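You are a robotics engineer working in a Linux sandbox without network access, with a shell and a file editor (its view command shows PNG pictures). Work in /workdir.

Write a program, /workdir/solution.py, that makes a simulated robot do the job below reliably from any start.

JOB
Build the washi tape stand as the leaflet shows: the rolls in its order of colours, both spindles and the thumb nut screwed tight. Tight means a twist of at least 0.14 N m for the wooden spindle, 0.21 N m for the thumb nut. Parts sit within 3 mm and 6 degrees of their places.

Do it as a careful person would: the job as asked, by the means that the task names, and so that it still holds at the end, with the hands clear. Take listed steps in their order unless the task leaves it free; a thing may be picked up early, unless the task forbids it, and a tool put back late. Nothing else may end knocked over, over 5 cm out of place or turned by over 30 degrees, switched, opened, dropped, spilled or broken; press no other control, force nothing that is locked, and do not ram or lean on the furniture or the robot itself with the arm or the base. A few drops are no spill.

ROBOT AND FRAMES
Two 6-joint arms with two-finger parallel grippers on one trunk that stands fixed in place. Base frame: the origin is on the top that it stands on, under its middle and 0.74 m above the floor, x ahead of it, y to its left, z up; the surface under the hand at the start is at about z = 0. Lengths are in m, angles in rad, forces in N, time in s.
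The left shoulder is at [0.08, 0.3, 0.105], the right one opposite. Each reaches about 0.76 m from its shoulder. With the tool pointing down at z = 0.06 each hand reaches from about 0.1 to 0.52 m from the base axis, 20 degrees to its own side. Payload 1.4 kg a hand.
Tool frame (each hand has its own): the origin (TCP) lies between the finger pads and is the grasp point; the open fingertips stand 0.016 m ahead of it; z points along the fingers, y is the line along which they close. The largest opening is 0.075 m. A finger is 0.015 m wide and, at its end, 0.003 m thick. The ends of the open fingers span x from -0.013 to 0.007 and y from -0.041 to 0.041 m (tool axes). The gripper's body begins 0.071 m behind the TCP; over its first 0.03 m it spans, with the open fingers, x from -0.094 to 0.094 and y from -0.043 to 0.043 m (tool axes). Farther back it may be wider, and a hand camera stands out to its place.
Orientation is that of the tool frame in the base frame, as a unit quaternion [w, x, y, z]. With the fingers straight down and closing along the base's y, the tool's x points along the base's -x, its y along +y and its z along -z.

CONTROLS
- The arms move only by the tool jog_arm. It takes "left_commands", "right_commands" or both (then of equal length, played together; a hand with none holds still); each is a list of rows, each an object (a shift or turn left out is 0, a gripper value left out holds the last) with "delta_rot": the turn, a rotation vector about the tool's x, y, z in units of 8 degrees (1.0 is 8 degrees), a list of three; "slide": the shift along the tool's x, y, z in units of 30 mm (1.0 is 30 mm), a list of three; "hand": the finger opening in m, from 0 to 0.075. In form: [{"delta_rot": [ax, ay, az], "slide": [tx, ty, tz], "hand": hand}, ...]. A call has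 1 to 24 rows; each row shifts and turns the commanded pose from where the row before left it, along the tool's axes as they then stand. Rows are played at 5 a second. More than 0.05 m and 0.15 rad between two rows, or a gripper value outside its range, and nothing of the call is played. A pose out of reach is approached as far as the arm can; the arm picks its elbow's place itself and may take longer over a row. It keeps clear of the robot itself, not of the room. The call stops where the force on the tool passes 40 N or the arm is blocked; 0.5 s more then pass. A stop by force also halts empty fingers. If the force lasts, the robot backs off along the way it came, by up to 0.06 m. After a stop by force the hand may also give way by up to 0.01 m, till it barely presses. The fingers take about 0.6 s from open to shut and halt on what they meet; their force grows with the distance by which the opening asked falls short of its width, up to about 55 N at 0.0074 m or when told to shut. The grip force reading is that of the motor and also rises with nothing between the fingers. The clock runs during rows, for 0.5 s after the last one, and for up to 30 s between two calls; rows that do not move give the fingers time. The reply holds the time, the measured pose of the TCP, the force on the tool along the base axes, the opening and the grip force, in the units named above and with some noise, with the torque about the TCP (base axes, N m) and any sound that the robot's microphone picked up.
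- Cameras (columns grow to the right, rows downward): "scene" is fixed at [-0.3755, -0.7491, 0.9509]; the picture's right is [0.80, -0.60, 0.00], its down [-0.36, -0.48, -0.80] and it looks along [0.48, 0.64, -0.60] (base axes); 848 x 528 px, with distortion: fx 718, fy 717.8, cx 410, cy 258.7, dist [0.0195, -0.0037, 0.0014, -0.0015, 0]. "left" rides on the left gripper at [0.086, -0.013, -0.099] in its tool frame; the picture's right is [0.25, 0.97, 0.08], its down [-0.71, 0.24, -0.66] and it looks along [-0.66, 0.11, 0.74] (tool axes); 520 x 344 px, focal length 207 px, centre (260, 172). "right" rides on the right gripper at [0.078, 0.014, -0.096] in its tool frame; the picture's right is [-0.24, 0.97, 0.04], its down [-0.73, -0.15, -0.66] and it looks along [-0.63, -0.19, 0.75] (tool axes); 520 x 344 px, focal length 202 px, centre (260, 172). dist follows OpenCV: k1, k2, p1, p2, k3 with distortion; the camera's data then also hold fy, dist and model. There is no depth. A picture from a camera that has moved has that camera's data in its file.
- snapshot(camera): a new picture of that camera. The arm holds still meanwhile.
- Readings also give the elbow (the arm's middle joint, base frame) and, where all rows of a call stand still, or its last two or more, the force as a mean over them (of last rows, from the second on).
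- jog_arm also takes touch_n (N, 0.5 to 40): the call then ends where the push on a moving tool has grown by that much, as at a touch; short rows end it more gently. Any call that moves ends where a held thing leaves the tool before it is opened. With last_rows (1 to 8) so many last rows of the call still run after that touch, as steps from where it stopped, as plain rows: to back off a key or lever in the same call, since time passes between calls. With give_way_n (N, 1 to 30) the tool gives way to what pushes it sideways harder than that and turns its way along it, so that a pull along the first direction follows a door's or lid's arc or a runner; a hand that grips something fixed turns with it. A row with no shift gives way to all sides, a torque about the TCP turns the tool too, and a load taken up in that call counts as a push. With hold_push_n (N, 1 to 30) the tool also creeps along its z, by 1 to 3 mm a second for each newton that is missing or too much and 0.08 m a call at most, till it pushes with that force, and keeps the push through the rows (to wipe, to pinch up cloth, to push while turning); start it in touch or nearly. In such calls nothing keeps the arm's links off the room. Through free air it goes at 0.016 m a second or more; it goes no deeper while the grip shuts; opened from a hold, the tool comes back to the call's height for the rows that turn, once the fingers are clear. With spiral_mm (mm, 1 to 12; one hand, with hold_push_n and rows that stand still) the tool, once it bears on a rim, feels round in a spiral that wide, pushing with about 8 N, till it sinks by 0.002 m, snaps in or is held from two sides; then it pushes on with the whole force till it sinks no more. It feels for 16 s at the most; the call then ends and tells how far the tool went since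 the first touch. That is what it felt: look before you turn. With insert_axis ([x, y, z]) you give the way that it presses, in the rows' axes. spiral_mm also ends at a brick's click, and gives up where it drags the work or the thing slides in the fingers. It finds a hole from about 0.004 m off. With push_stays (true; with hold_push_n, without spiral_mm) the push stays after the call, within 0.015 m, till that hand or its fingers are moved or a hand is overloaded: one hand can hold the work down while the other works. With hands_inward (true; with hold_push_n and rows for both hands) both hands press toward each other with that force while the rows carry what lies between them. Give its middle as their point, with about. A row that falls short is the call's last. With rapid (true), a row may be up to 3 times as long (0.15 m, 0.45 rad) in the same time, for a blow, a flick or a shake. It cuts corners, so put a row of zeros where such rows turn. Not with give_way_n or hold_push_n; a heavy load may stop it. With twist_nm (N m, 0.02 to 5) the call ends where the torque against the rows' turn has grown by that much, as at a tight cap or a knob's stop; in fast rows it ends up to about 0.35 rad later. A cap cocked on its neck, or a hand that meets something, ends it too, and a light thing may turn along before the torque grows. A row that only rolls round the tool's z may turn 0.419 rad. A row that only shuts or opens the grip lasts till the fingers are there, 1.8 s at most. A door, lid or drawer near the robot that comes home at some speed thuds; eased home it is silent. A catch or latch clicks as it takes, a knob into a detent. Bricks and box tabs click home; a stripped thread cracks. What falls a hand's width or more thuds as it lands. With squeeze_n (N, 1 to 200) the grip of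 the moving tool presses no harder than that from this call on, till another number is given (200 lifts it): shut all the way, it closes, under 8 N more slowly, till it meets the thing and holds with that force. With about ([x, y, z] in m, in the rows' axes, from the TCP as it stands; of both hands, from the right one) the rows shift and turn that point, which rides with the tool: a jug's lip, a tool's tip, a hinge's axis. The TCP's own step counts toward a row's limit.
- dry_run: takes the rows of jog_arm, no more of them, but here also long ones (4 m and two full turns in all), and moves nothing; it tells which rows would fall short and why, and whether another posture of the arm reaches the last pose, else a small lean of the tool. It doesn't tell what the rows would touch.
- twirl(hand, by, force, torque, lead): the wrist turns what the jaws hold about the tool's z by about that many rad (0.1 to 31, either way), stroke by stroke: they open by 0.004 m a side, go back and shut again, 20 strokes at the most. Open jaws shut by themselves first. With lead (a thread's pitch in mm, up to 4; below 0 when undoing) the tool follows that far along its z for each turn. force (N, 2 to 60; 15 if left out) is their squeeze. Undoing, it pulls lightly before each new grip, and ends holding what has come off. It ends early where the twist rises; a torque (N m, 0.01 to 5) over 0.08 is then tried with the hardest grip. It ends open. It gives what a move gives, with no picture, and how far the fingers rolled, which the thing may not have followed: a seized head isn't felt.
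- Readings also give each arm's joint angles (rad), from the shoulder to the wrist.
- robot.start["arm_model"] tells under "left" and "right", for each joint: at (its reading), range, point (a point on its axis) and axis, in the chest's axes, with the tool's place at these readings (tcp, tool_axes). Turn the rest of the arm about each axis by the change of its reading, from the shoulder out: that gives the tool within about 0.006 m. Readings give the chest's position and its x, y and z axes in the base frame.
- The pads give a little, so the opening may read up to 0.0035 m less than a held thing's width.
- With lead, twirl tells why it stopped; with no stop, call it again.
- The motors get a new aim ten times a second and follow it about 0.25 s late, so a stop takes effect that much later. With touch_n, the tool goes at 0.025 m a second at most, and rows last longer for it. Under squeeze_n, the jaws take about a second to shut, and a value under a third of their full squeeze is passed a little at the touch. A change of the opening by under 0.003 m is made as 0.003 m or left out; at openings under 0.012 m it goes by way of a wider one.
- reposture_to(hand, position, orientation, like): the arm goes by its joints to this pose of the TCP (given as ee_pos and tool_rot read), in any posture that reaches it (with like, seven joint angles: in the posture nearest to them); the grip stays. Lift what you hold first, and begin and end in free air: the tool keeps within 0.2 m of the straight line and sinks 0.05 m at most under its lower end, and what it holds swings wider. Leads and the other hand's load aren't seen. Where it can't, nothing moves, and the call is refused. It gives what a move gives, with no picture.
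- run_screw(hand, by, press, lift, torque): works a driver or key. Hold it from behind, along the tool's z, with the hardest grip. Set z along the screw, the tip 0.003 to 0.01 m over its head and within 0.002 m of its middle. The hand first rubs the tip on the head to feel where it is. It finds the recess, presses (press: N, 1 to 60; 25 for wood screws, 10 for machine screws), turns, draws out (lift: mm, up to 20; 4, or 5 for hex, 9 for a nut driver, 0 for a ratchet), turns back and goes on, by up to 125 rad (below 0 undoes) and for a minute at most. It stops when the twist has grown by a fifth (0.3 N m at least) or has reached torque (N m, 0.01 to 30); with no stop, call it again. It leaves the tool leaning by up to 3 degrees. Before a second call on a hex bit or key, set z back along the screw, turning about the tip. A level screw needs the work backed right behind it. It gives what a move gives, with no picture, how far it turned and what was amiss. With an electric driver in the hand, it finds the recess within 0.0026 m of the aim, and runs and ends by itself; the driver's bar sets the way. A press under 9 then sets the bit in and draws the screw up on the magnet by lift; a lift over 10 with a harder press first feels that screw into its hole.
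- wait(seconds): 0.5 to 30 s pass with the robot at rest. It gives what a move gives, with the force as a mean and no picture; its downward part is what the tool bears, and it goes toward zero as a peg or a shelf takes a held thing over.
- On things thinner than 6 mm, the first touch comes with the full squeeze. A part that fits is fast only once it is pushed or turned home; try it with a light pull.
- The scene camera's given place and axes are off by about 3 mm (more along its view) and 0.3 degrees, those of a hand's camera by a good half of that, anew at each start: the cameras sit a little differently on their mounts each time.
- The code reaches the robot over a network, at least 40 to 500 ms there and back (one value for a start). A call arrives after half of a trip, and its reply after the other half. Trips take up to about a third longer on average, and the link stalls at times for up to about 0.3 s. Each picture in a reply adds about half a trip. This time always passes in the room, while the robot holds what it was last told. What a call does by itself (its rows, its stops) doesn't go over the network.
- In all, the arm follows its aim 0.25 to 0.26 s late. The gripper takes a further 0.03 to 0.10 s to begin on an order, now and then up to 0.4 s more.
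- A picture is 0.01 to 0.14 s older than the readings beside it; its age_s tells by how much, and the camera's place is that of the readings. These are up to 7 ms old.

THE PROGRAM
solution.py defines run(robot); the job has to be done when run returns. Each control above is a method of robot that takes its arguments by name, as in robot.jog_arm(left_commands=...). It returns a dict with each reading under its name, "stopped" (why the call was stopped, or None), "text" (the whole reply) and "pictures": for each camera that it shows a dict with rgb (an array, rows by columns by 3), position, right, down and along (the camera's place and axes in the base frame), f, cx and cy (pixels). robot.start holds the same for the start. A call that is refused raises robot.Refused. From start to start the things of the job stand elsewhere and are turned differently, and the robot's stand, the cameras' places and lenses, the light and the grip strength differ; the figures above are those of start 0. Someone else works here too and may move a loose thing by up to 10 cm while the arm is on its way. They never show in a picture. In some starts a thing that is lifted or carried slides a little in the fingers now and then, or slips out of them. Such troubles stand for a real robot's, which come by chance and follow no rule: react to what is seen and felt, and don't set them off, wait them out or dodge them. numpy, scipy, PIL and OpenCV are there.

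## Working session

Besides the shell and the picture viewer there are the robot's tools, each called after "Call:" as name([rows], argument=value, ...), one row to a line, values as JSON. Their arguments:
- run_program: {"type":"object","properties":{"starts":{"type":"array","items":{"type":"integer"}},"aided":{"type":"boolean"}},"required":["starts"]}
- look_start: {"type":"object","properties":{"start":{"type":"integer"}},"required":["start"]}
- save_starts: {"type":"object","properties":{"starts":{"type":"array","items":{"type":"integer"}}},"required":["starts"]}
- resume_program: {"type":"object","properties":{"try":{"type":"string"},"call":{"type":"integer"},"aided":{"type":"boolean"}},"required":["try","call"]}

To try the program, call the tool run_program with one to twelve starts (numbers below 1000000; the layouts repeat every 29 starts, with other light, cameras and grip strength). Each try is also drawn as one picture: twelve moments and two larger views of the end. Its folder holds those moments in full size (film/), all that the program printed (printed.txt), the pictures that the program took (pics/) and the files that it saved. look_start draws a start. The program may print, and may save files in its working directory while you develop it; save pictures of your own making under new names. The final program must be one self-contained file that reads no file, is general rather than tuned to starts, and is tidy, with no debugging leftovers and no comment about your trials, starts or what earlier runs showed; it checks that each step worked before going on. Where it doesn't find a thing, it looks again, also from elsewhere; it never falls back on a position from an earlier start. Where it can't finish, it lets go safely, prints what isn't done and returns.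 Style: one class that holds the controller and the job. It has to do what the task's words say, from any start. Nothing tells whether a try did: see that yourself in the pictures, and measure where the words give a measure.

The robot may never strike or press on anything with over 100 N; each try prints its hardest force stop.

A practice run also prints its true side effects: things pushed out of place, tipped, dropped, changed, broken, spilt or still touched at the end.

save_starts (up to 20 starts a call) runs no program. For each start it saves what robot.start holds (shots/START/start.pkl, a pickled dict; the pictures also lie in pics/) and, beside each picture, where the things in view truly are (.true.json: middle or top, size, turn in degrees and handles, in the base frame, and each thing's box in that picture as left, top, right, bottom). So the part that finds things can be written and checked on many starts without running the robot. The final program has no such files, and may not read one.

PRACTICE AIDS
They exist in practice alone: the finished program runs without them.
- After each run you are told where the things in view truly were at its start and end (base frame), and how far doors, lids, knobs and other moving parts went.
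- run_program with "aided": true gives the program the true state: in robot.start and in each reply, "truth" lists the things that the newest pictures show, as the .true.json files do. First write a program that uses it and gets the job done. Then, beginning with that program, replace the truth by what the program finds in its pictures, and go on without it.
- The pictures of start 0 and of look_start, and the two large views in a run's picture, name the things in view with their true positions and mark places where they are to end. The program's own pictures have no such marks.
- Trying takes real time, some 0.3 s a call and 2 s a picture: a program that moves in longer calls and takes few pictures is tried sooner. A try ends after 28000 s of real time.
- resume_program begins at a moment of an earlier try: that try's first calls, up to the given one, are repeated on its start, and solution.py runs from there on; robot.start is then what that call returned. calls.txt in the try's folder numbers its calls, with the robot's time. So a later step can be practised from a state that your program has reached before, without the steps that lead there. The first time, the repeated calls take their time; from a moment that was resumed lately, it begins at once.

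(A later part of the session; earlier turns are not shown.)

View /workdir/tmp/m1.jpg

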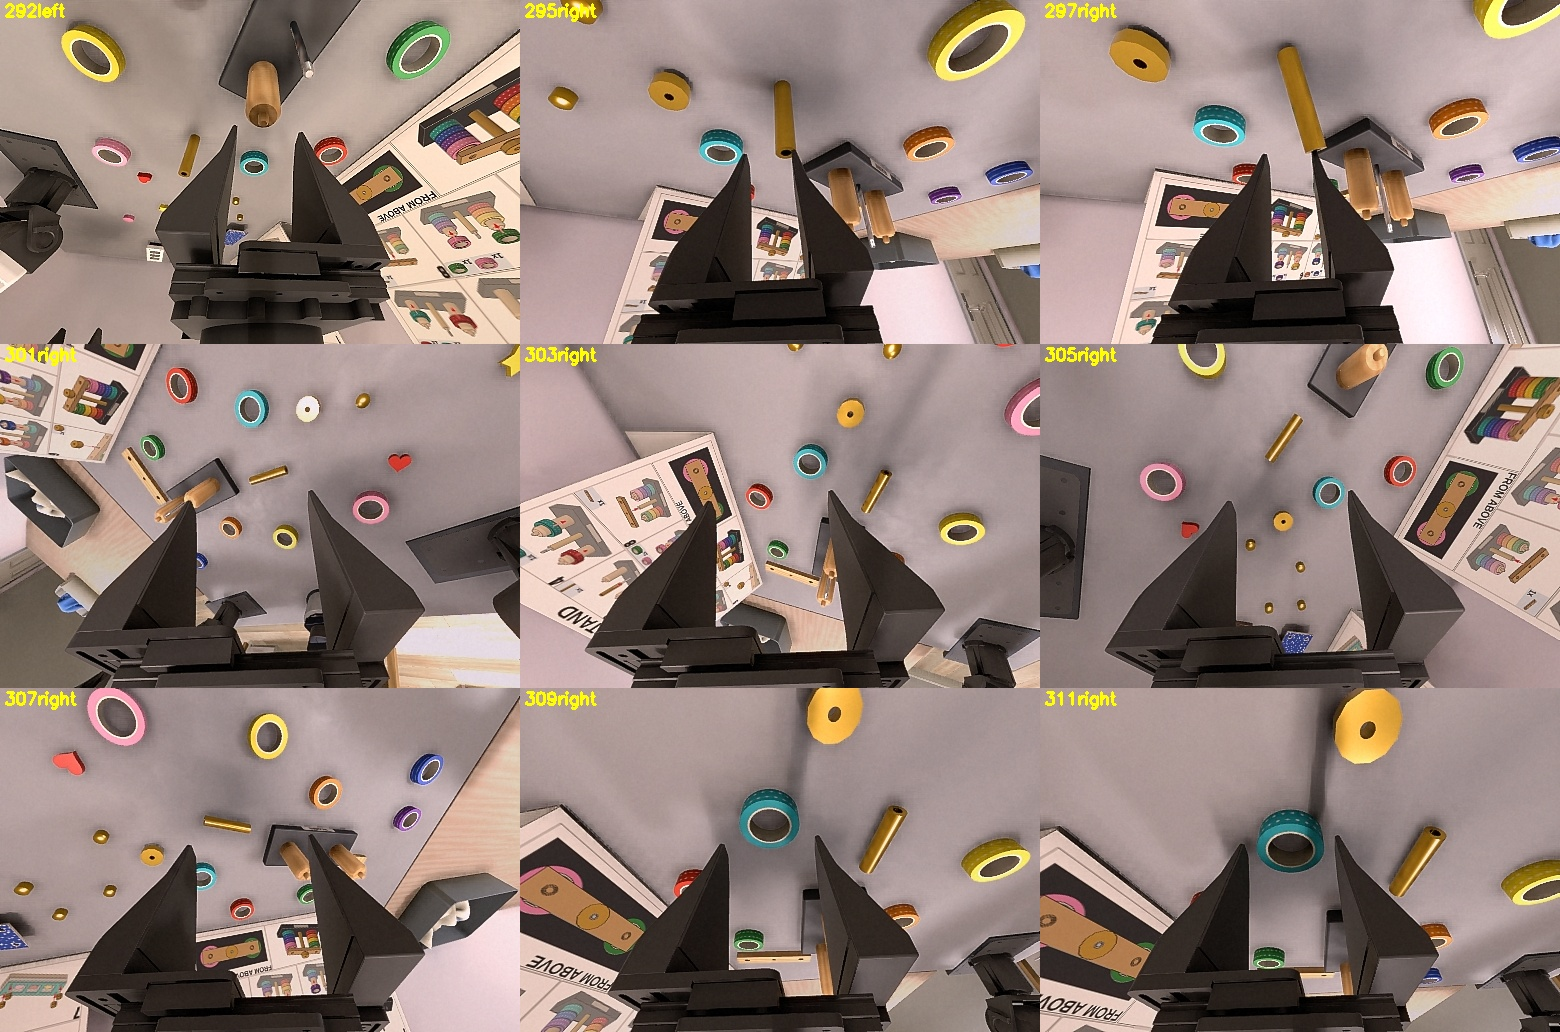

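```bash
cd /workdir && wc -l src/*.py && cat src/a_head.py src/b_ctrl.py
```

```text
   336 src/a_head.py
   326 src/b_ctrl.py
   259 src/c_see.py
   170 src/d_find.py
   221 src/e_move.py
   138 src/f_survey.py
   134 src/g_carry.py
   309 src/h_mount.py
  1893 total
"""Builds the washi tape stand of the leaflet.

The parts are found by fitting their outlines to the pictures. One Kalman filter holds the parts' poses together with
the errors of the arms' readings and of the cameras' mounts, so that every picture also calibrates the robot.
All poses are in the table frame: the base frame, shifted so that the table top is z = 0.
"""
from contextlib import contextmanager, suppress
from itertools import product
from types import SimpleNamespace as Record

import cv2
import numpy as np
from scipy.spatial.transform import Rotation

# The kit, in metres.
PLATE_HALF = (0.080, 0.035)
PLATE_TOP = 0.018
LABEL_HALF = 0.030
ROD_TOP = 0.1015
STUD_TOP = 0.027
STUD_OFFSET = 0.048
SPINDLE_RADIUS = 0.014
SPINDLE_SHOULDER = 0.064
SPINDLE_LENGTH = 0.073
TUBE_RADIUS = 0.007
TUBE_LENGTH = 0.0645
ROLL_RADIUS = 0.022
ROLL_HEIGHT = 0.015
CORE_RADIUS = 0.0165
BAR_HALF = (0.065, 0.014)
BAR_HEIGHT = 0.010
NUT_RADIUS = 0.0136
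NUT_HEIGHT = 0.014
THREAD_PITCH = 0.0008
THREAD_LENGTH = 0.006
SPINDLE_TWIST = 0.14
NUT_TWIST = 0.21

# The leaflet's rolls from the bottom up, as (left, right) for someone who faces the label on the base.
ROLL_LAYERS = (("red", "teal"), ("orange", "blue"), ("yellow", "purple"), ("green", "pink"))
# The height over which a hand is clear of all that may stand on the table.
ABOVE_ALL = ROD_TOP + 0.015
# Hues in degrees, in a picture that is balanced so that the table is grey.
HUES = {"red": 5, "orange": 26, "yellow": 52, "green": 124, "teal": 182, "blue": 227, "purple": 273, "pink": 338,
        "wood": 35, "brass": 43}

# The part of the table that is mapped, and how near the leaflets behind the kit are taken to stand until they are seen.
CELL = 0.004
TABLE = np.mgrid[-0.04:0.68:CELL, -0.36:0.68:CELL, 0:1][..., 0].transpose(1, 2, 0)
NEAREST_WALL = 0.41
CLUTTER_HEIGHT = 0.04

GAMMA = 1.6
# The shares of a part's outline that have to lie on edges for it to count as seen, and below which it counts as missed.
MATCH, MISMATCH = 0.6, 0.45

UP = np.array([0.0, 0.0, 1.0])
TOOL_DOWN = np.diag([-1.0, 1.0, -1.0])
FINGERTIP = 0.016
FULL_OPENING = 0.075
# The point between the pads, in the tool frame, that is put on a part's axis.
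PINCH = np.array([-0.001, 0.0, 0.009])
# For each kind of part: its width in the jaws, how high up it is pinched, and how hard (N). To be put down elsewhere,
# it may also be pinched at some shifts along its length.
GRIPS = {"spindle": Record(width=0.028, height=0.050, squeeze=40, shifts=(0, -0.018, -0.036)),
         "tube": Record(width=0.014, height=0.040, squeeze=40, shifts=(0, 0.016)),
         "roll": Record(width=0.044, height=0.010, squeeze=20, shifts=(0,)),
         "bar": Record(width=0.028, height=0.0085, squeeze=40, shifts=(0, 0.025, -0.025, 0.05, -0.05)),
         "nut": Record(width=0.0275, height=0.010, squeeze=40, shifts=(0,))}
# The angles between the tool and a part's axis that a grasp may have, and the turns about that axis.
TILTS = np.radians(np.outer([0, 7, 14, 21, 28, 35, 45, 52, 60, 70, 80, 90, 100, 115], [1, -1]).ravel()[1:])
TURN_STEP = np.pi / 12
# By how much each joint trails its aim through friction, the play of the first one (rad), and their stiffness.
JOINT_LAG = np.array([0.004, 0.008, 0.01, 0.009, 0.007, 0.007])
SHOULDER_PLAY = 0.002
JOINT_STIFFNESS = np.array([80, 80, 80, 10, 10, 10])
# With its elbow bent by less than this (rad), an arm cannot make fine moves.
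LEAST_BEND = 0.55
# How well it is known where the robot stops a hand that nears its own body.
BODY_DOUBT = 0.016

# An arm's share of the filter state, and the spread of each entry before anything has been seen.
OFFSET, STAND, MOUNT, FLEX, SLACK = slice(0, 6), slice(6, 12), slice(12, 18), slice(18, 24), slice(24, 30)
ARM_SPREAD = np.array([0.02, 0.02, 0.03, 0.05, 0.05, 0.08,
                       0.01, 0.01, 0.01, 0.015, 0.015, 0.015,
                       0.002, 0.002, 0.005, 0.004, 0.004, 0.004,
                       1e-6, 0.001, 0.002, 0.008, 0.02, 0.008,
                       0.001, 0.0007, 0.0007, 0.0015, 0.0015, 0.0015])
SCENE_SPREAD = np.array([0.004, 0.004, 0.008, 0.006, 0.006, 0.006])


def spin(vector):
    """The rotation matrix of a rotation vector."""
    return Rotation.from_rotvec(np.array(vector, float)).as_matrix()


def rotation_vector(matrix):
    return Rotation.from_matrix(matrix).as_rotvec()


def about(axis, angle):
    """Rotation matrices about the x, y or z axis, for one angle or an array of them."""
    k = "xyz".index(axis)
    i, j = (k + 1) % 3, (k + 2) % 3
    matrix = np.zeros(np.shape(angle) + (3, 3))
    matrix[..., k, k] = 1
    matrix[..., i, i] = matrix[..., j, j] = np.cos(angle)
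    matrix[..., j, i] = np.sin(angle)
    matrix[..., i, j] = -np.sin(angle)
    return matrix


def length(vectors):
    return np.sqrt(np.einsum("...i,...i", vectors, vectors))


def unit(vectors):
    return vectors / (length(vectors)[..., None] + 1e-12)


def wrap(angle):
    return (angle + np.pi) % (2 * np.pi) - np.pi


def heading(vector):
    return np.arctan2(vector[..., 1], vector[..., 0])


def is_askew(R):
    """Whether a part's axis is neither upright nor level."""
    return min(abs(R[2, 2]), length(R[:2, 2])) > 0.02


def twists(origin, axes, point):
    """How `point` shifts and turns as a frame at `origin` shifts along and turns about its `axes` (6 x 6)."""
    return np.block([[axes, np.cross(axes.T, point - origin).T], [np.zeros((3, 3)), axes]])


def sweep(profile, half=(0.0, 0.0), at=0.0, marked=()):
    """Edge samples of the surface that a (radius, height) profile sweeps round an upright axis or a rectangle.

    A row holds the point, its stretch of the edge, the normals of the two faces that meet there, and the way in which
    it gets darker across the edge. That last is set only at the `marked` corners of the profile, which show even
    where they are no part of the silhouette.
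    """
    centres, angles = [], []
    corners = np.array([[1, 1], [-1, 1], [-1, -1], [1, -1], [1, 1]]) * half
    for k in range(4):
        for angle in np.linspace(0, np.pi / 2, 3 if half[0] else 12, endpoint=False):
            centres.append(corners[k])
            angles.append(k * np.pi / 2 + angle)
        for share in np.linspace(0, 1, int(length(corners[k + 1] - corners[k]) / 0.003), endpoint=False):
            centres.append(corners[k] + share * (corners[k + 1] - corners[k]))
            angles.append((k + 1) * np.pi / 2)
    centres = np.c_[centres, np.zeros(len(angles))] + [at, 0, 0]
    radial = np.c_[np.cos(angles), np.sin(angles), np.zeros(len(angles))]
    profile = np.array(profile, float)
    slopes = unit(np.diff(profile, axis=0))
    rings = [centres + r * radial + z * UP for r, z in profile]
    faces = [dz * radial - dr * UP for dr, dz in slopes]
    rows = []
    for i in range(1, len(profile) - 1):
        stretch = (np.roll(rings[i], -1, 0) - np.roll(rings[i], 1, 0)) / 2
        wall = faces[i] if abs(slopes[i, 1]) > abs(slopes[i - 1, 1]) else faces[i - 1]
        rows.append(np.stack([rings[i], stretch, faces[i - 1], faces[i], unit(wall * [1, 1, 0]) * (i in marked)], 1))
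    for i, face in enumerate(faces):
        count = int(np.ceil((profile[i + 1, 1] - profile[i, 1]) / 0.003)) if slopes[i, 1] > 0.1 else 0
        sides = unit(face + np.roll(face, 1, 0)), unit(face + np.roll(face, -1, 0))
        for k in range(count):
            stretch = (rings[i + 1] - rings[i]) / count
            rows.append(np.stack([rings[i] + (k + 0.5) * stretch, stretch, *sides, 0 * face], 1))
    return np.concatenate(rows)


def hole(radius, height, at=0.0):
    """The rim of a hole in a top face."""
    return sweep([(radius + 0.001, height), (radius, height), (0, height - 0.0001)], at=at, marked=[1])


def border(radius, height):
    """The circle in a top face at which a part's colour ends. It is marked twice over, and counts as silhouette."""
    return hole(radius, height) * np.c_[[1, 1, 1, 1, 2]]


def solid(low, high, radius, half=(0.0, 0.0), at=(0.0, 0.0), bore=-1.0):
    """An upright cylinder, ring or box."""
    return Record(low=low, high=high, radius=radius, half=np.array(half), at=np.array(at), bore=bore)


def distance_to(solids, points):
    """The signed distance from points to the nearest of some solids."""
    nearest = np.full(points.shape[:-1], np.inf)
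    for body in solids:
        beyond = np.abs(points[..., :2] - body.at) - body.half
        out = length(np.maximum(beyond, 0)) + np.minimum(np.maximum(beyond[..., 0], beyond[..., 1]), 0)
        side = np.maximum(out - body.radius, body.bore - out)
        end = np.maximum(body.low - points[..., 2], points[..., 2] - body.high)
        inside = np.minimum(np.maximum(side, end), 0)
        nearest = np.minimum(nearest, np.hypot(np.maximum(side, 0), np.maximum(end, 0)) + inside)
    return nearest


def shape(edges, solids):
    """A kind of part: the edges by which it is seen, and the solids that take up its room."""
    edges = np.concatenate(edges)
    height = max(body.high for body in solids)
    middle = UP * (edges[:, 0, 2].min() + edges[:, 0, 2].max()) / 2
    size = max(length(edges[:, 0] - middle).max(), height - middle[2])
    return Record(edges=edges, solids=solids, height=height, middle=middle, size=size)


def drum(radius, top, bottom=0.0, half=(0.0, 0.0), marked=(2,)):
    """The edges of an upright cylinder or box."""
    profile = [(radius - 0.001, bottom), (radius, bottom), (radius, top), (radius - 0.001, top)]
    return sweep(profile, half, marked=marked)


def plate():
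    """The edges of the base, without those that the pale label on one of its sides may blur."""
    edges = drum(0, PLATE_TOP - 0.0003, 0.0033, np.subtract(PLATE_HALF, 0.0003), marked=())
    return edges[(np.abs(edges[:, 0, 0]) > LABEL_HALF + 0.002) | (edges[:, 0, 2] > 0.01)]


# Each part has its origin in the middle of its underside, as it sits in the finished stand.
SHAPES = {
    "base": shape([plate()],
                  [solid(0.003, PLATE_TOP, 0, PLATE_HALF), solid(0, ROD_TOP, 0.003),
                   solid(0, STUD_TOP, 0.003, at=(STUD_OFFSET, 0)), solid(0, STUD_TOP, 0.003, at=(-STUD_OFFSET, 0))]),
    "spindle": shape([sweep([(0.0035, 0.001), (0.0035, 0), (SPINDLE_RADIUS, 0), (SPINDLE_RADIUS, 0.060),
                             (0.011, SPINDLE_SHOULDER), (0.0035, SPINDLE_SHOULDER), (0.0035, 0.0715),
                             (0.002, SPINDLE_LENGTH), (0, SPINDLE_LENGTH)], marked=[1])],
                     [solid(0, 0.060, SPINDLE_RADIUS), solid(0, SPINDLE_SHOULDER, 0.011),
                      solid(0, SPINDLE_LENGTH, 0.0035)]),
    "tube": shape([drum(TUBE_RADIUS, TUBE_LENGTH), hole(0.003, TUBE_LENGTH)], [solid(0, TUBE_LENGTH, TUBE_RADIUS)]),
    "roll": shape([drum(ROLL_RADIUS, ROLL_HEIGHT, marked=()), border(CORE_RADIUS, ROLL_HEIGHT)],
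                  [solid(0, ROLL_HEIGHT, ROLL_RADIUS, bore=0.015)]),
    "bar": shape([drum(0, BAR_HEIGHT, half=BAR_HALF), hole(0.003, BAR_HEIGHT),
                  hole(0.0043, BAR_HEIGHT, STUD_OFFSET), hole(0.0043, BAR_HEIGHT, -STUD_OFFSET)],
                 [solid(0, BAR_HEIGHT, 0, BAR_HALF)]),
    "nut": shape([drum(NUT_RADIUS, NUT_HEIGHT, 0.004), hole(0.0029, NUT_HEIGHT)], [solid(0, NUT_HEIGHT, NUT_RADIUS)]),
}
# The robot's trunk, and the (height, radius, half sides) of the solids that make up an arm's foot.
TRUNK = [solid(0, 0.07, 0.055), solid(0, 0.115, 0.038), solid(0, 0.2, 0.035, at=(-0.02, 0)),
         solid(0, 0.6, 0.045, at=(-0.07, 0))]
FOOT = [(0.054, 0.005, (0.03, 0.096)), (0.116, 0.055, (0, 0)), (0.15, 0.036, (0, 0))]


def seat(x, z, entry, play, clear=0.0, twist=0.0):
    """A part's place in the base's frame.

    The part goes on over a top at the height `entry`, for which it has to be lined up to within `play`. Below `clear`
    nothing can catch it any more. If it is screwed on, it is tight at `twist`.
    """
    return Record(x=x, z=z, entry=entry, play=play, clear=clear, twist=twist)


def finger_section(z):
    """A finger's thickness and how far it flares toward the tool's -x, at a place along the tool's z."""
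    thickness = np.interp(z, [-0.045, -0.0075, FINGERTIP], [0.0255, 0.008, 0.003])
    flare = np.interp(z, [-0.055, -0.04, -0.02, 0, FINGERTIP], [0.09, 0.055, 0.03, 0.014, 0.005])
    return thickness, flare


def inside_gripper(points, gap, margin):
    """Whether points in the tool frame lie in the fingers or in the gripper's body."""
    x, y, z = points[..., 0], np.abs(points[..., 1]), points[..., 2]
    thickness, flare = finger_section(z)
    finger = (z < FINGERTIP + margin) & (y > gap / 2 - margin) & (y < gap / 2 + thickness + margin)
    body = (z < -0.057 + margin) & (y < 0.045 + margin)
    return (finger | body) & (x < 0.007 + margin) & (x > -flare - margin)


def gripper_hull(gap, side):
    """Balls that cover a gripper with its camera and wrist, as rows of (x, y, z, radius) in the tool frame."""
    balls = [(-0.044, 0, z, 0.044) for z in (-0.12, -0.16, -0.2)]
    balls += [(0.084 + u, -0.014 * side + y, -0.104 + u, 0.015) for u in (-0.03, -0.01, 0.01) for y in (-0.012, 0.012)]
    balls += [(x, y, -0.064, 0.009) for x in np.linspace(-0.088, 0.004, 9) for y in np.linspace(-0.039, 0.039, 8)]
    for z in (FINGERTIP, 0.008, 0, -0.009, -0.018, -0.027, -0.036, -0.045, -0.054):
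        thickness, flare = min(0.003 + 0.37 * (FINGERTIP - z), 0.026), 0.005 + 1.22 * (FINGERTIP - z)
        across = gap / 2 + np.linspace(0, thickness, 2 + (thickness > 0.012))
        balls += [(x, y, z, 0.04 * (FINGERTIP - z)) for x in np.linspace(-flare, 0.006, int(flare / 0.009) + 2)
                  for y in np.r_[across, -across]]
    return np.array(balls)


def project(view, points):
    """The pixels (column, row) at which a view shows points."""
    local = (points - view.p) @ view.R
    flat = local[..., :2] / np.maximum(local[..., 2:], 1e-3)
    if view.dist is not None:
        k1, k2, p1, p2, k3 = view.dist
        x, y = flat[..., 0], flat[..., 1]
        r2 = np.minimum(x * x + y * y, 2.0)
        gain = 1 + r2 * (k1 + r2 * (k2 + r2 * k3))
        flat = np.stack([x * gain + 2 * p1 * x * y + p2 * (r2 + 2 * x * x),
                         y * gain + p1 * (r2 + 2 * y * y) + 2 * p2 * x * y], -1)
    return flat * view.focal + view.centre


def cast(view, pixels, height):
    """Where the rays through pixels meet a level plane."""
    flat = (pixels - view.centre) / view.focal
    for _ in range(1 if view.dist is None else 3):
        rays = np.concatenate([flat, np.ones_like(flat[..., :1])], -1) @ view.R.T
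        flat = flat + (pixels - project(view, view.p + rays)) / view.focal
    return view.p + rays * (height - view.p[2]) / np.minimum(rays[..., 2:], -0.02)


def pixel_motion(view, points, origin):
    """How the pixels of points move as their body shifts, and turns about `origin` (n x 2 x 6)."""
< truncated lines 321-395 >
...e=side, limits=np.array(model["range"])[joints],
                     origin=np.array([*points[0, :2], points[1, 2]]), shoulder=links[0, 0], upper=length(links[1]),
                     fore=length(links[2]), crook=q[1] + q[2] - np.arctan2(links[2, 0], links[2, 2]),
                     wrist=links[3] @ [np.sin(pitch), 0, np.cos(pitch)], tool=np.zeros(3),
                     slot=slice(index * len(ARM_SPREAD), (index + 1) * len(ARM_SPREAD)),
                     q=q, aim=None, moves=np.zeros(6), lag=JOINT_LAG, play=0.0, gap=FULL_OPENING,
                     twist=0.0, pull=0.0, held=None)
        wrist, axes = self._forward(arm, q)[:2]
        arm.tool = (model["tcp"] + chest - wrist) @ axes
        aside = about("z", side * 1.1)
        arm.parked = self._inverse(arm, arm.origin + aside @ [0.2, 0, 0.13], aside @ about("y", -0.4) @ TOOL_DOWN)
        upper_arm = np.linspace(*self._forward(arm, arm.parked)[2][1:3], 4)[1:]
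        arm.parked_solids = [solid(z - 0.07, z + 0.06, 0.07, at=(x, y)) for x, y, z in upper_arm]
        return arm

    def _other(self, arm):
        return self.right if arm is self.left else self.left

    def _make_part(self, name, kind, colour, place):
        """A part's pose (p, R) is given in the frame of its carrier: an arm, the base, or None for the table."""
        first = self.scene_slot.stop + 6 * len(self.parts)
        part = Record(name=name, kind=kind, colour=colour, shape=SHAPES[kind], slot=slice(first, first + 6),
                      opening=GRIPS[kind].width + 0.014 if kind in GRIPS else None,
                      seat=place, p=None, R=np.eye(3), carrier=None, misses=0)
        self.parts.append(part)
        return part

    # ---------------------------------------------------------------- kinematics

    @staticmethod
    def _forward(arm, q):
        """The tool's pose as the robot reads it, and each joint's point and axis, for joint angles q."""
        turret = about("z", -arm.side * q[..., 0])
        points = [arm.origin + 0 * turret[..., 0], arm.origin + arm.shoulder * turret[..., 0]]
        pitch = q[..., 1] + q[..., 2] + q[..., 3]
        for link, angle in ((arm.upper, q[..., 1]), (arm.fore, q[..., 1] + q[..., 2] - arm.crook), (arm.wrist, pitch)):
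            points.append(points[-1] + link * (turret @ about("y", angle))[..., 2])
        pitched = turret @ about("y", pitch - np.pi)
        leaned = pitched @ about("x", arm.side * (q[..., 4] - np.pi / 2))
        R = leaned @ about("z", arm.side * q[..., 5]) @ TOOL_DOWN
        axes = [-arm.side * turret[..., 2], turret[..., 1], turret[..., 1], turret[..., 1],
                arm.side * pitched[..., 0], arm.side * leaned[..., 2]]
        return points[-1] + R @ arm.tool, R, np.stack(points + points[-1:], -2), np.stack(axes, -2)

    @staticmethod
    def _inverse(arm, p, R):
        """The joint angles for a tool pose as the robot reads it. Out of reach, the elbow is beyond its range."""
        wrist = p - R @ arm.tool - arm.origin
        azimuth = heading(wrist)
        local = about("z", -azimuth) @ R @ TOOL_DOWN
        pitch = np.pi + np.arctan2(local[..., 0, 2], local[..., 2, 2])
        lean = np.arcsin(np.clip(-local[..., 1, 2], -1, 1))
        roll = np.arctan2(local[..., 1, 0], local[..., 1, 1])
        out = length(wrist[..., :2]) - arm.shoulder - arm.wrist * np.sin(pitch)
        up = wrist[..., 2] - arm.wrist * np.cos(pitch)
        bend = np.arccos(np.clip((out ** 2 + up ** 2 - arm.upper ** 2 - arm.fore ** 2) / (2 * arm.upper * arm.fore),
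                                 -1, 1))
        shoulder = np.arctan2(out, up) - np.arctan2(arm.fore * np.sin(bend), arm.upper + arm.fore * np.cos(bend))
        elbow = np.where(bend > 0.05, bend + arm.crook, -1.0)
        return np.stack([-arm.side * azimuth, shoulder, elbow, pitch - shoulder - elbow,
                         np.pi / 2 + arm.side * lean, arm.side * roll], -1)

    @staticmethod
    def _leeway(arm, q):
        """How far joint angles are from the nearest end of a range; negative beyond it."""
        return np.minimum(q - arm.limits[:, 0], arm.limits[:, 1] - q).min(-1)

    def _gravity_load(self, arm, q):
        """Roughly the torque with which the arm's own weight bends each joint."""
        p, R, points, axes = self._forward(arm, q)
        links = (points[..., 1:4, :] + points[..., 2:5, :]) / 2
        centres = np.concatenate([links, points[..., 5:, :], (p + R @ [-0.045, 0, -0.09])[..., None, :]], -2)
        weights = 9.81 * np.triu(np.tile([1.5, 1.0, 0.5, 0.4, 0.7], (6, 1)), -1)
        levers = weights @ centres - weights.sum(1)[:, None] * points
        return axes[..., 1] * levers[..., 0] - axes[..., 0] * levers[..., 1]

    def _give(self, arm, q, point):
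        """Which way a point at the tool gives to a force from below, for each unit that it rises."""
        points, axes = self._forward(arm, q)[2:]
        effects = np.cross(axes, point - points)
        way = np.sum(effects * effects[..., 2:] / JOINT_STIFFNESS[:, None], -2)
        return way / way[..., 2:]

    def _joint_errors(self, arm, q):
        errors = self.errors[arm.slot]
        return errors[OFFSET] + errors[SLACK] + errors[FLEX] * self._gravity_load(arm, q) + np.eye(6)[0] * arm.play

    def _true_arm(self, arm, q):
        """Like _forward, but where the arm truly is when its joints read q."""
        p, R, points, axes = self._forward(arm, q + self._joint_errors(arm, q))
        stand = self.errors[arm.slot][STAND]
        turn = spin(stand[3:])
        shift = arm.origin + stand[:3] - turn @ arm.origin
        return p @ turn.T + shift, turn @ R, points @ turn.T + shift, axes @ turn.T

    def _tool(self, arm):
        return self._true_arm(arm, arm.q)[:2]

    def _joints_for(self, arm, p, R):
        """What the joints have to read for the tool to be truly at a pose."""
        stand = self.errors[arm.slot][STAND]
        turn = spin(stand[3:])
        q = self._inverse(arm, (p - arm.origin - stand[:3]) @ turn + arm.origin, turn.T @ R)
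        return q - self._joint_errors(arm, q - self._joint_errors(arm, q))

    # ---------------------------------------------------------------- the filter

    def _doubt_calibration(self):
        spread = np.concatenate([ARM_SPREAD, ARM_SPREAD, SCENE_SPREAD])
        self._set_doubt(slice(0, len(spread)), np.diag(spread ** 2))

    def _set_doubt(self, slot, covariance):
        self.covariance[slot] = 0
        self.covariance[:, slot] = 0
        self.covariance[slot, slot] = covariance

    def _add_doubt(self, part, spread):
        self.covariance[part.slot, part.slot] += np.diag(np.square(spread))

    def _is_arm(self, carrier):
        return carrier is self.left or carrier is self.right

    def _frame(self, carrier):
        """The pose of an arm's tool, of a part, or of the table (None)."""
        if carrier is None:
            return np.zeros(3), np.eye(3)
        if self._is_arm(carrier):
            return self._tool(carrier)
        p, R = self._frame(carrier.carrier)
        return p + R @ carrier.p, R @ carrier.R

    def _frame_motion(self, carrier, point):
        """How a point that is fixed in a carrier's frame shifts and turns with the filter's state."""
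        if carrier is None:
            return np.zeros((6, len(self.covariance)))
        if not self._is_arm(carrier):
            motion = self._frame_motion(carrier.carrier, point)
            motion[:, carrier.slot] = twists(self._frame(carrier)[0], self._frame(carrier.carrier)[1], point)
            return motion
        points, axes = self._true_arm(carrier, carrier.q)[2:]
        joints = np.vstack([np.cross(axes, point - points).T, axes.T])
        motion = self._frame_motion(None, point)
        own = motion[:, carrier.slot]
        own[:, OFFSET] = own[:, SLACK] = joints
        own[:, FLEX] = joints * self._gravity_load(carrier, carrier.q)
        own[:, STAND] = twists(carrier.origin, np.eye(3), point)
        return motion

    def _relative_motion(self, view, part, point):
        """How a point of a part (or of the table) moves against a view's camera with the filter's state."""
        motion = self._frame_motion(part, point) - self._frame_motion(view.arm, point)
        own = motion[:, view.arm.slot][:, MOUNT] if view.arm else motion[:, self.scene_slot]
        own -= twists(view.p, view.R, point)
        return motion

    def _place_camera(self, view):
        error = self.errors[view.arm.slot][MOUNT] if view.arm else self.errors[self.scene_slot]
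        p, R = self._frame(view.arm)
        view.p = p + R @ (view.mount_p + view.mount_R @ error[:3])
        view.R = R @ view.mount_R @ spin(error[3:])

    def _learn(self, motion, information, pull):
        """The Kalman update for a measurement of `motion @ state`, given in information form."""
        cross = self.covariance @ motion.T
        gain = cross @ np.linalg.inv(np.eye(len(motion)) + information @ motion @ cross)
        change = gain @ pull
        self.covariance -= gain @ information @ cross.T
        self.covariance = (self.covariance + self.covariance.T) / 2
        self.errors += change[:len(self.errors)]
        for part in self._known_parts():
            part.p = part.p + change[part.slot][:3]
            part.R = spin(change[part.slot][3:]) @ part.R

    def _loosen(self, arm, travel):
        """The slack in the joints is forgotten as the arm moves on."""
        slot = slice(arm.slot.start + SLACK.start, arm.slot.stop)
        kept = np.exp(-travel / 0.05)
        self.errors[slot] *= kept
        self.covariance[slot] *= kept
        self.covariance[:, slot] *= kept
        self.covariance[slot, slot] += np.diag((1 - kept ** 2) * ARM_SPREAD[SLACK] ** 2)

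    def _known_parts(self):
        return [part for part in self.parts
                if part.p is not None and (part.carrier is not self.base or self.base.p is not None)]

    def _hand_over(self, part, carrier):
        """Let a part ride with another carrier from now on, at the place where it is."""
        p, R = self._frame(part)
        origin, axes = self._frame(carrier)
        change = np.eye(len(self.covariance))
        change[part.slot] = twists(p, axes, p).T @ (self._frame_motion(part, p) - self._frame_motion(carrier, p))
        self.covariance = change @ self.covariance @ change.T
        part.p, part.R, part.carrier = (p - origin) @ axes, axes.T @ R, carrier

    @staticmethod
    def _resting_doubt(kind, R, shift, turn):
        """The covariance of a part that rests on the table or leans on something."""
        if is_askew(R):
            return np.diag(np.square([shift] * 3 + [2 * turn] * 3))
        round_upright = kind not in ("base", "bar") and abs(R[2, 2]) > 0.7
        return np.diag(np.square([shift, shift, 0.0002, 0.002, 0.002, 0.002 if round_upright else turn]))

    def _rest(self, part, p, R, shift=0.02, turn=0.1):
        """Take a part to rest on the table near a pose."""
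        part.p, part.R, part.carrier = p, R, None
        self._set_doubt(part.slot, self._resting_doubt(part.kind, R, shift, turn))

    def _seat(self, part, height):
        """Take a part to be on the axis of its seat, at about a height."""
        part.p, part.R, part.carrier = np.array([part.seat.x, 0, height]), np.eye(3), self.base
        self._set_doubt(part.slot, np.diag(np.square([part.seat.play, part.seat.play, 0.001, 0.005, 0.005, 0.005])))

    # ---------------------------------------------------------------- the controls

    def _read(self, reply):
        for name, arm in self.arms.items():
            w, x, y, z = reply[f"{name}_tool_rot"]
            q = self._inverse(arm, np.array(reply[f"{name}_ee_pos"]), Rotation.from_quat([x, y, z, w]).as_matrix())
            self._loosen(arm, np.abs(q - arm.q).max())
            arm.play = np.clip(arm.play + arm.q[0] - q[0], -SHOULDER_PLAY, SHOULDER_PLAY)
            arm.q, arm.gap = q, reply[f"{name}_finger_gap"]
            arm.twist, arm.pull = reply[f"{name}_moment"][2], -reply[f"{name}_wrist_force"][2]
            arm.force = np.array(reply[f"{name}_wrist_force"]) #D
        return reply

    def _jog(self, arm, rows, **options):
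        """Play rows on one arm, and give what the robot says to them. A stop raises a RuntimeError."""
        text = ""
        for first in range(0, len(rows), 24):
            reply = self._read(self.robot.jog_arm(**{f"{arm.name}_commands": rows[first:first + 24]}, **options))
            if reply["stopped"]:
                arm.aim, arm.moves = None, np.zeros(6)
                raise RuntimeError(f"the {arm.name} arm was stopped: {reply['stopped']}")
            text += reply["text"]
        return text

    def _rows(self, arm, postures, opening):
        """The rows that lead from the first of some postures through the others."""
        p, R = self._forward(arm, np.array(postures))[:2]
        turns = rotation_vector(R[:-1].transpose(0, 2, 1) @ R[1:])
        rows = [{"slide": (shift @ axes / 0.03).tolist(), "delta_rot": (turn / np.radians(8)).tolist()}
                for shift, axes, turn in zip(np.diff(p, axis=0), R, turns)]
        if opening is not None:
            rows[0]["hand"] = float(opening)
        return rows

    def _follow(self, arm, path, opening=None, pace=0.045, free=True, **options):
        """Go through joint angles, aiming beyond each by as much as the joints' friction will hold them back.

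        Rows are steps from the last aim, which is kept track of. Moves through `free` air refine it and the friction.
        """
        last, swing = arm.q, 0.3 if options.get("rapid") else 0.14
        aims = [arm.q if arm.aim is None else arm.aim]
        for q in path:
            sense = np.sign(q - last) * (np.abs(q - last) > 0.0008)
            aim = np.clip(q + sense * arm.lag, *arm.limits.T)
            p, R = self._forward(arm, np.linspace(aims[-1], aim, 9))[:2]
            turn = length(rotation_vector(R[1:] @ R[:-1].transpose(0, 2, 1))).max()
            count = int(8 * max(length(np.diff(p, axis=0)).max() / pace, turn / swing)) + 1
            aims.extend(np.linspace(aims[-1], aim, count + 1)[1:])
            last = q
        text = self._jog(arm, self._rows(arm, aims, opening), **options)
        short = length(self._forward(arm, arm.q)[0] - self._forward(arm, last)[0])
        arm.aim = aims[-1]
        if "leant on" in text:
            raise RuntimeError(f"the {arm.name} arm touched something")
        if "would meet" in text and short > 0.004:
            arm.aim, arm.moves = None, np.zeros(6)
            self.say('shied', short * 1e3) #D
            if short > 0.012:
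                raise RuntimeError(f"the {arm.name} arm would meet the robot's body")
        elif free:
            miss = np.clip(arm.q - last, -0.03, 0.03) * np.abs(sense)
            arm.moves += np.abs(sense)
            arm.aim = arm.aim + miss * np.maximum(1 / (arm.moves + 0.5), 0.2)
            arm.lag = np.clip(arm.lag - 0.06 * sense * miss * (arm.moves > 2), 0.4 * JOINT_LAG, 2 * JOINT_LAG)
```

```bash
cd /workdir && cat src/e_move.py
```

```text
    # ---------------------------------------------------------------- moving

    def _clearance(self, arm, q, gap, spare=(), load=None):
        """For rows of joint angles, how far the hand and its load keep from the table, from the known things, from the
        robot's body, and from what may lie where the table is not known to be bare."""
        balls = gripper_hull(gap, arm.side)
        if load:
            points = load.shape.edges[::len(load.shape.edges) // 60 | 1, 0] @ load.R.T + load.p
            balls = np.r_[balls, np.c_[points, np.zeros(len(points))]]
        p, R, joints, axes = self._true_arm(arm, q)
        wrist_motor = joints[:, 4] + 0.07 * arm.side * axes[:, 4]
        forearm = np.concatenate([np.linspace(joints[:, 2], joints[:, 3], 7, axis=1),
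                                  *np.linspace(joints[:, 3:5].swapaxes(0, 1), wrist_motor, 4, axis=2)], 1)
        points = np.concatenate([p[:, None] + balls[:, :3] @ R.transpose(0, 2, 1), forearm], 1)
        radii = np.r_[balls[:, 3], np.full(forearm.shape[1], 0.04)]
        wall = np.interp(points[..., 1], TABLE[0, :, 1], self.wall)
        nearest = (wall - points[..., 0]) * np.cos(0.47) + points[..., 2] * np.sin(0.47)
        near, body = points[..., 0] < 0.2, np.full(nearest.shape, np.inf)
        if near.any():
            # The robot guards the arms' feet by where it reads the hand to be.
            read, (p, R) = points.copy(), self._forward(arm, q)[:2]
            read[:, :len(balls)] = p[:, None] + balls[:, :3] @ R.transpose(0, 2, 1)
            body[near] = np.minimum(distance_to(TRUNK + self._other(arm).parked_solids, points[near]),
                                    distance_to(self.feet, read[near]))
        for part in self._known_parts():
            if part is not load and not any(part is other for other in spare):
                origin, axes = self._frame(part)
                near = length(points - origin - axes @ part.shape.middle) < part.shape.size + radii + 0.025
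                local = (points[near] - origin) @ axes
                nearest[near] = np.minimum(nearest[near], distance_to(part.shape.solids, local))
        height = points[..., 2] - radii
        return np.array([height - self.floor, np.minimum(nearest - radii, 0.025), body - radii,
                         np.where(self._is_bare(points), np.inf, height - CLUTTER_HEIGHT)]).min(2)

    def _is_bare(self, points):
        cells = np.clip(np.round((points - TABLE[0, 0])[..., :2] / CELL).astype(int), 0, np.array(self.bare.shape) - 1)
        return self.bare[cells[..., 0], cells[..., 1]]

    def _raised(self, arm, q, rise):
        """A posture above another, with the tool leaning outward where the wrist can bend no farther."""
        p, R = self._forward(arm, q)[:2]
        radial = (p - arm.origin) * [1, 1, 0]
        inward = unit(radial) * np.interp(length(radial), [0.12, 0.25, 0.5], [-0.8, 0, 1])
        return np.clip(self._inverse(arm, p + rise * (UP - inward), R), *(arm.limits + [0.03, -0.03]).T) if rise else q

    @staticmethod
    def _way(path):
        """Postures at short steps along a path of postures."""
        return np.concatenate([np.linspace(a, b, int(np.abs(b - a) @ [16, 16, 12, 8, 8, 4]) + 2)[1:]
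                               for a, b in zip(path, path[1:])])

    def _route(self, arm, goal, gap):
        """The lowest path to a posture that keeps clear of things. If no height is enough, it is bent round them."""
        ends = np.array([arm.q, goal])
        places = self._forward(arm, ends)[0]
        tight = np.minimum(self._clearance(arm, ends, gap, load=arm.held), np.c_[[0, 0, 0.01, 0]])[:, None] - 0.001

        def lack(path):
            way = self._way(path)
            wanted = np.minimum((tight + 0.2 * length(self._forward(arm, way)[0][:, None] - places)).min(2), 0.02)
            lacking = np.maximum(wanted - self._clearance(arm, way, gap, load=arm.held), 0).max(0)
            return lacking.max() + lacking.mean()

        best, least = None, np.inf
        for up, down in sorted(product((0, 0.03, 0.07, 0.12, 0.18), repeat=2), key=sum):
            path = np.array([arm.q, self._raised(arm, arm.q, up), self._raised(arm, goal, down), goal])
            if least > 0.002 and (lacking := lack(path)) < least - 0.002:
                best, least = path, lacking
        if least > 0.004:
            best = np.insert(best, 2, best[1:3].mean(0), 0)
            self.say('bending route', least * 1e3) #D
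        for _ in range(150):
            bend = self.random.normal(size=(len(best), 6)) * self.random.choice([0, 0.05, 0.3], (len(best), 1))
            path = np.r_[[arm.q], np.clip(best + bend, *(arm.limits + [0.03, -0.03]).T)[1:-1], [goal]]
            if least > 0.004 and (lacking := lack(path)) < least - 0.0003:
                best, least = path, lacking
        if least > 0.004: self.say('tight route', least * 1e3) #D
        return [q for q, last in zip(best[1:-1], best) if (q != last).any() and (q != goal).any()] + [goal]

    def _travel(self, arm, goal, opening=None):
        opening = None if arm.held else opening
        gap = arm.gap if opening is None else max(opening, arm.gap)
        if self._leeway(arm, goal) < -0.15:
            raise RuntimeError("a pose is out of reach")
        self._follow(arm, self._route(arm, goal, gap), opening)

    def _admits(self, arm, p, R, gap):
        """Whether the robot lets its tool come to a pose that may be near its own body."""
        q = self._joints_for(arm, p + np.outer([0.015, 0], UP), R)
        if self._clearance(arm, q, gap)[2].min() > BODY_DOUBT:
            return True
        self._make_way_for(arm)
        way = self._way([arm.q, *self._route(arm, q[0], gap)])
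        rows = self._rows(arm, [arm.q, *way[np.linspace(0, len(way) - 1, 23).astype(int)], q[1]], gap)
        return "last pose" not in self.robot.dry_run(**{f"{arm.name}_commands": rows})["text"]

    def _glide(self, arm, p, R, **options):
        """Take the tool to a pose along a straight line."""
        start, axes = self._tool(arm)
        turn = rotation_vector(R @ axes.T)
        shares = np.linspace(0, 1, int(length(p - start) / 0.015) + 2)[1:, None]
        self._trace(arm, start + shares * (p - start), spin(shares * turn) @ axes, **options)

    def _trace(self, arm, p, R, **options):
        """Take the tool through some poses."""
        path = self._joints_for(arm, p, R)
        if self._leeway(arm, path).min() < -0.25:
            raise RuntimeError("a pose is out of reach")
        self._follow(arm, np.clip(path, *arm.limits.T), **options)

    def _headroom(self, arm, p, R, height):
        """How much of a height the tool can go straight up from a pose, within reach and off the robot's body."""
        heights = np.linspace(0, height, 9)
        q = self._joints_for(arm, p + np.outer(heights, UP), R)
        body = self._clearance(arm, q, arm.gap)[2]
        free = (self._leeway(arm, q) > -0.15) & (body > min(body[0] - 0.003, 0.008)) | (heights < 0.016)
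        return heights[np.cumprod(free).sum() - 1]

    def _rise(self, arm, height):
        p, R = self._tool(arm)
        self._glide(arm, p + self._headroom(arm, p, R, height) * UP, R)

    def _withdraw(self, arm):
        """Take a hand straight up from among the things."""
        self._rise(arm, max(ABOVE_ALL + 0.005 - self._tool(arm)[0][2], 0.01))

    def _nudge(self, arm, point, shift, tolerance=(0.0003, 0.0008, 0.0003), **options):
        """Shift a point that rides with the tool a little, sideways, up and outward each by one joint alone.

        Every move has some scatter, but a joint that need not move stays put by its friction. Tells whether any had to.
        """
        points, axes = self._true_arm(arm, arm.q)[2:]
        joints = [0, 1, 3]
        effects = np.cross(axes, point - points)[joints]
        turns = np.linalg.solve(effects.T, shift)
        q = arm.q.copy()
        q[joints] += turns * (np.abs(turns) * length(effects) > tolerance)
        if (q == arm.q).all():
            return False
        self._follow(arm, [q], **options)
        return True

    def _settle(self, arm, p, tolerance):
        """Nudge the tool to a place that it has nearly reached."""
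        for _ in range(4):
            tool = self._tool(arm)[0]
            if tolerance[0] > 0.001 and length(p - tool) > 0.003: self.say('settle', _, (p - tool) * 1e3) #D
            if not self._nudge(arm, tool, p - tool, tolerance):
                break

    def _grip(self, arm, opening, **options):
        self._jog(arm, [{"hand": float(opening)}], **options)

    # ---------------------------------------------------------------- grasping

    @staticmethod
    def _holds(part, shifts=(0.0,)):
        """A part's poses in the tool frame when it is pinched at each tilt, and at some shifts along its length."""
        R = (about("y", np.tile(TILTS, len(shifts))) @ TOOL_DOWN).transpose(0, 2, 1)
        along = R[..., 0] if part.kind == "bar" else R[..., 2]
        return PINCH - GRIPS[part.kind].height * R[..., 2] - np.repeat(shifts, len(TILTS))[:, None] * along, R

    def _reaches(self, arm, part, holds, p, R, rises):
        """How an arm can have a part at a pose, and at some heights above it.

        For each hold (None: the present one) and each turn about the part's own axis it gives the tool's pose and a
        cost, which is infinite where the arm cannot reach or would run into something. After setbacks, chance has a
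        say in it.
        """
        holds = holds or (part.p[None], part.R[None])
        turns = about("z", np.arange(0, 6.28, np.pi if part.kind == "bar" else TURN_STEP))
        tool_R = R @ turns @ holds[1].transpose(0, 2, 1)[:, None]
        tool_p = p - (tool_R @ holds[0][:, None, :, None])[..., 0]
        q = self._joints_for(arm, tool_p + np.array(rises)[:, None, None, None] * UP, tool_R)
        leeway = np.minimum(self._leeway(arm, q), q[..., 2] - arm.crook - LEAST_BEND).min(0)
        cost = np.full(leeway.shape, np.inf)
        ok = (leeway > 0.03) & (tool_R[..., 2, 2] < -0.3) & (np.abs(tool_R[..., 2, 1]) < 0.14)
        if ok.any():
            floor, room, body, clutter = self._clearance(arm, q[0][ok], part.opening, spare=[part])
            room += 0.0005 * min(self.setbacks, 4)
            cost[ok] = (np.where((floor > -0.001) & (room > 0.001) & (body > -BODY_DOUBT), 0, np.inf)
                        + 0.004 / (np.abs(room) + 0.001) + np.maximum(2 - body / BODY_DOUBT, 0) ** 3 / 2
                        + 0.02 / leeway[ok] + 4 * (1 + tool_R[ok][:, 2, 2]) + 0.1 * np.abs(q[0][ok][:, 5])
                        - 20 * np.minimum(clutter, 0) + 0.5 * self.setbacks * self.random.random(len(room)))
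        return Record(p=tool_p, R=tool_R, cost=cost)

    @staticmethod
    def _tool_for(arm, p, R, like):
        """The tool pose that puts the held part at a pose, turned about the part's axis to be nearest to `like`."""
        part = arm.held
        x = R.T @ like @ part.R[:, 0]
        turn = np.round(heading(x) / np.pi) * np.pi if part.kind == "bar" else heading(x)
        tool_R = R @ about("z", turn) @ part.R.T
        return p - tool_R @ part.p, tool_R

    @staticmethod
    def _feels(arm, part):
        """Whether the jaws are as far apart as a part is wide."""
        return -0.006 < arm.gap - GRIPS[part.kind].width < 0.002

    def _seize(self, arm, part, squeeze=None):
        self._grip(arm, 0, squeeze_n=squeeze or GRIPS[part.kind].squeeze)
        if not self._feels(arm, part):
            self.say('gap', arm.gap) #D
            raise RuntimeError(f"the jaws missed the {part.name}")

    def _centre_in_jaws(self, part):
        """Tell the filter that the jaws have a part squarely between them."""
        lever = GRIPS[part.kind].height * part.R[:, 2]
        lines = [part.R[:, 2], part.R[:, 0]][:2 if part.kind == "bar" else 1]
        across = np.eye(3)[1]
        slopes = np.array([np.r_[across, np.cross(lever, across)]]
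                          + [np.r_[0, 0, 0, np.cross(line, across)] for line in lines])
        errors = np.array([part.p + lever] + lines)[:, 1]
        weights = np.array([0.0003, 0.006, 0.006][:len(errors)]) ** -2
        self._learn(slopes @ np.eye(len(self.covariance))[part.slot], np.diag(weights), -weights * errors)

    def _let_go(self, arm):
        part, arm.held = arm.held, None
        self._hand_over(part, None)
        self._grip(arm, part.opening)
```

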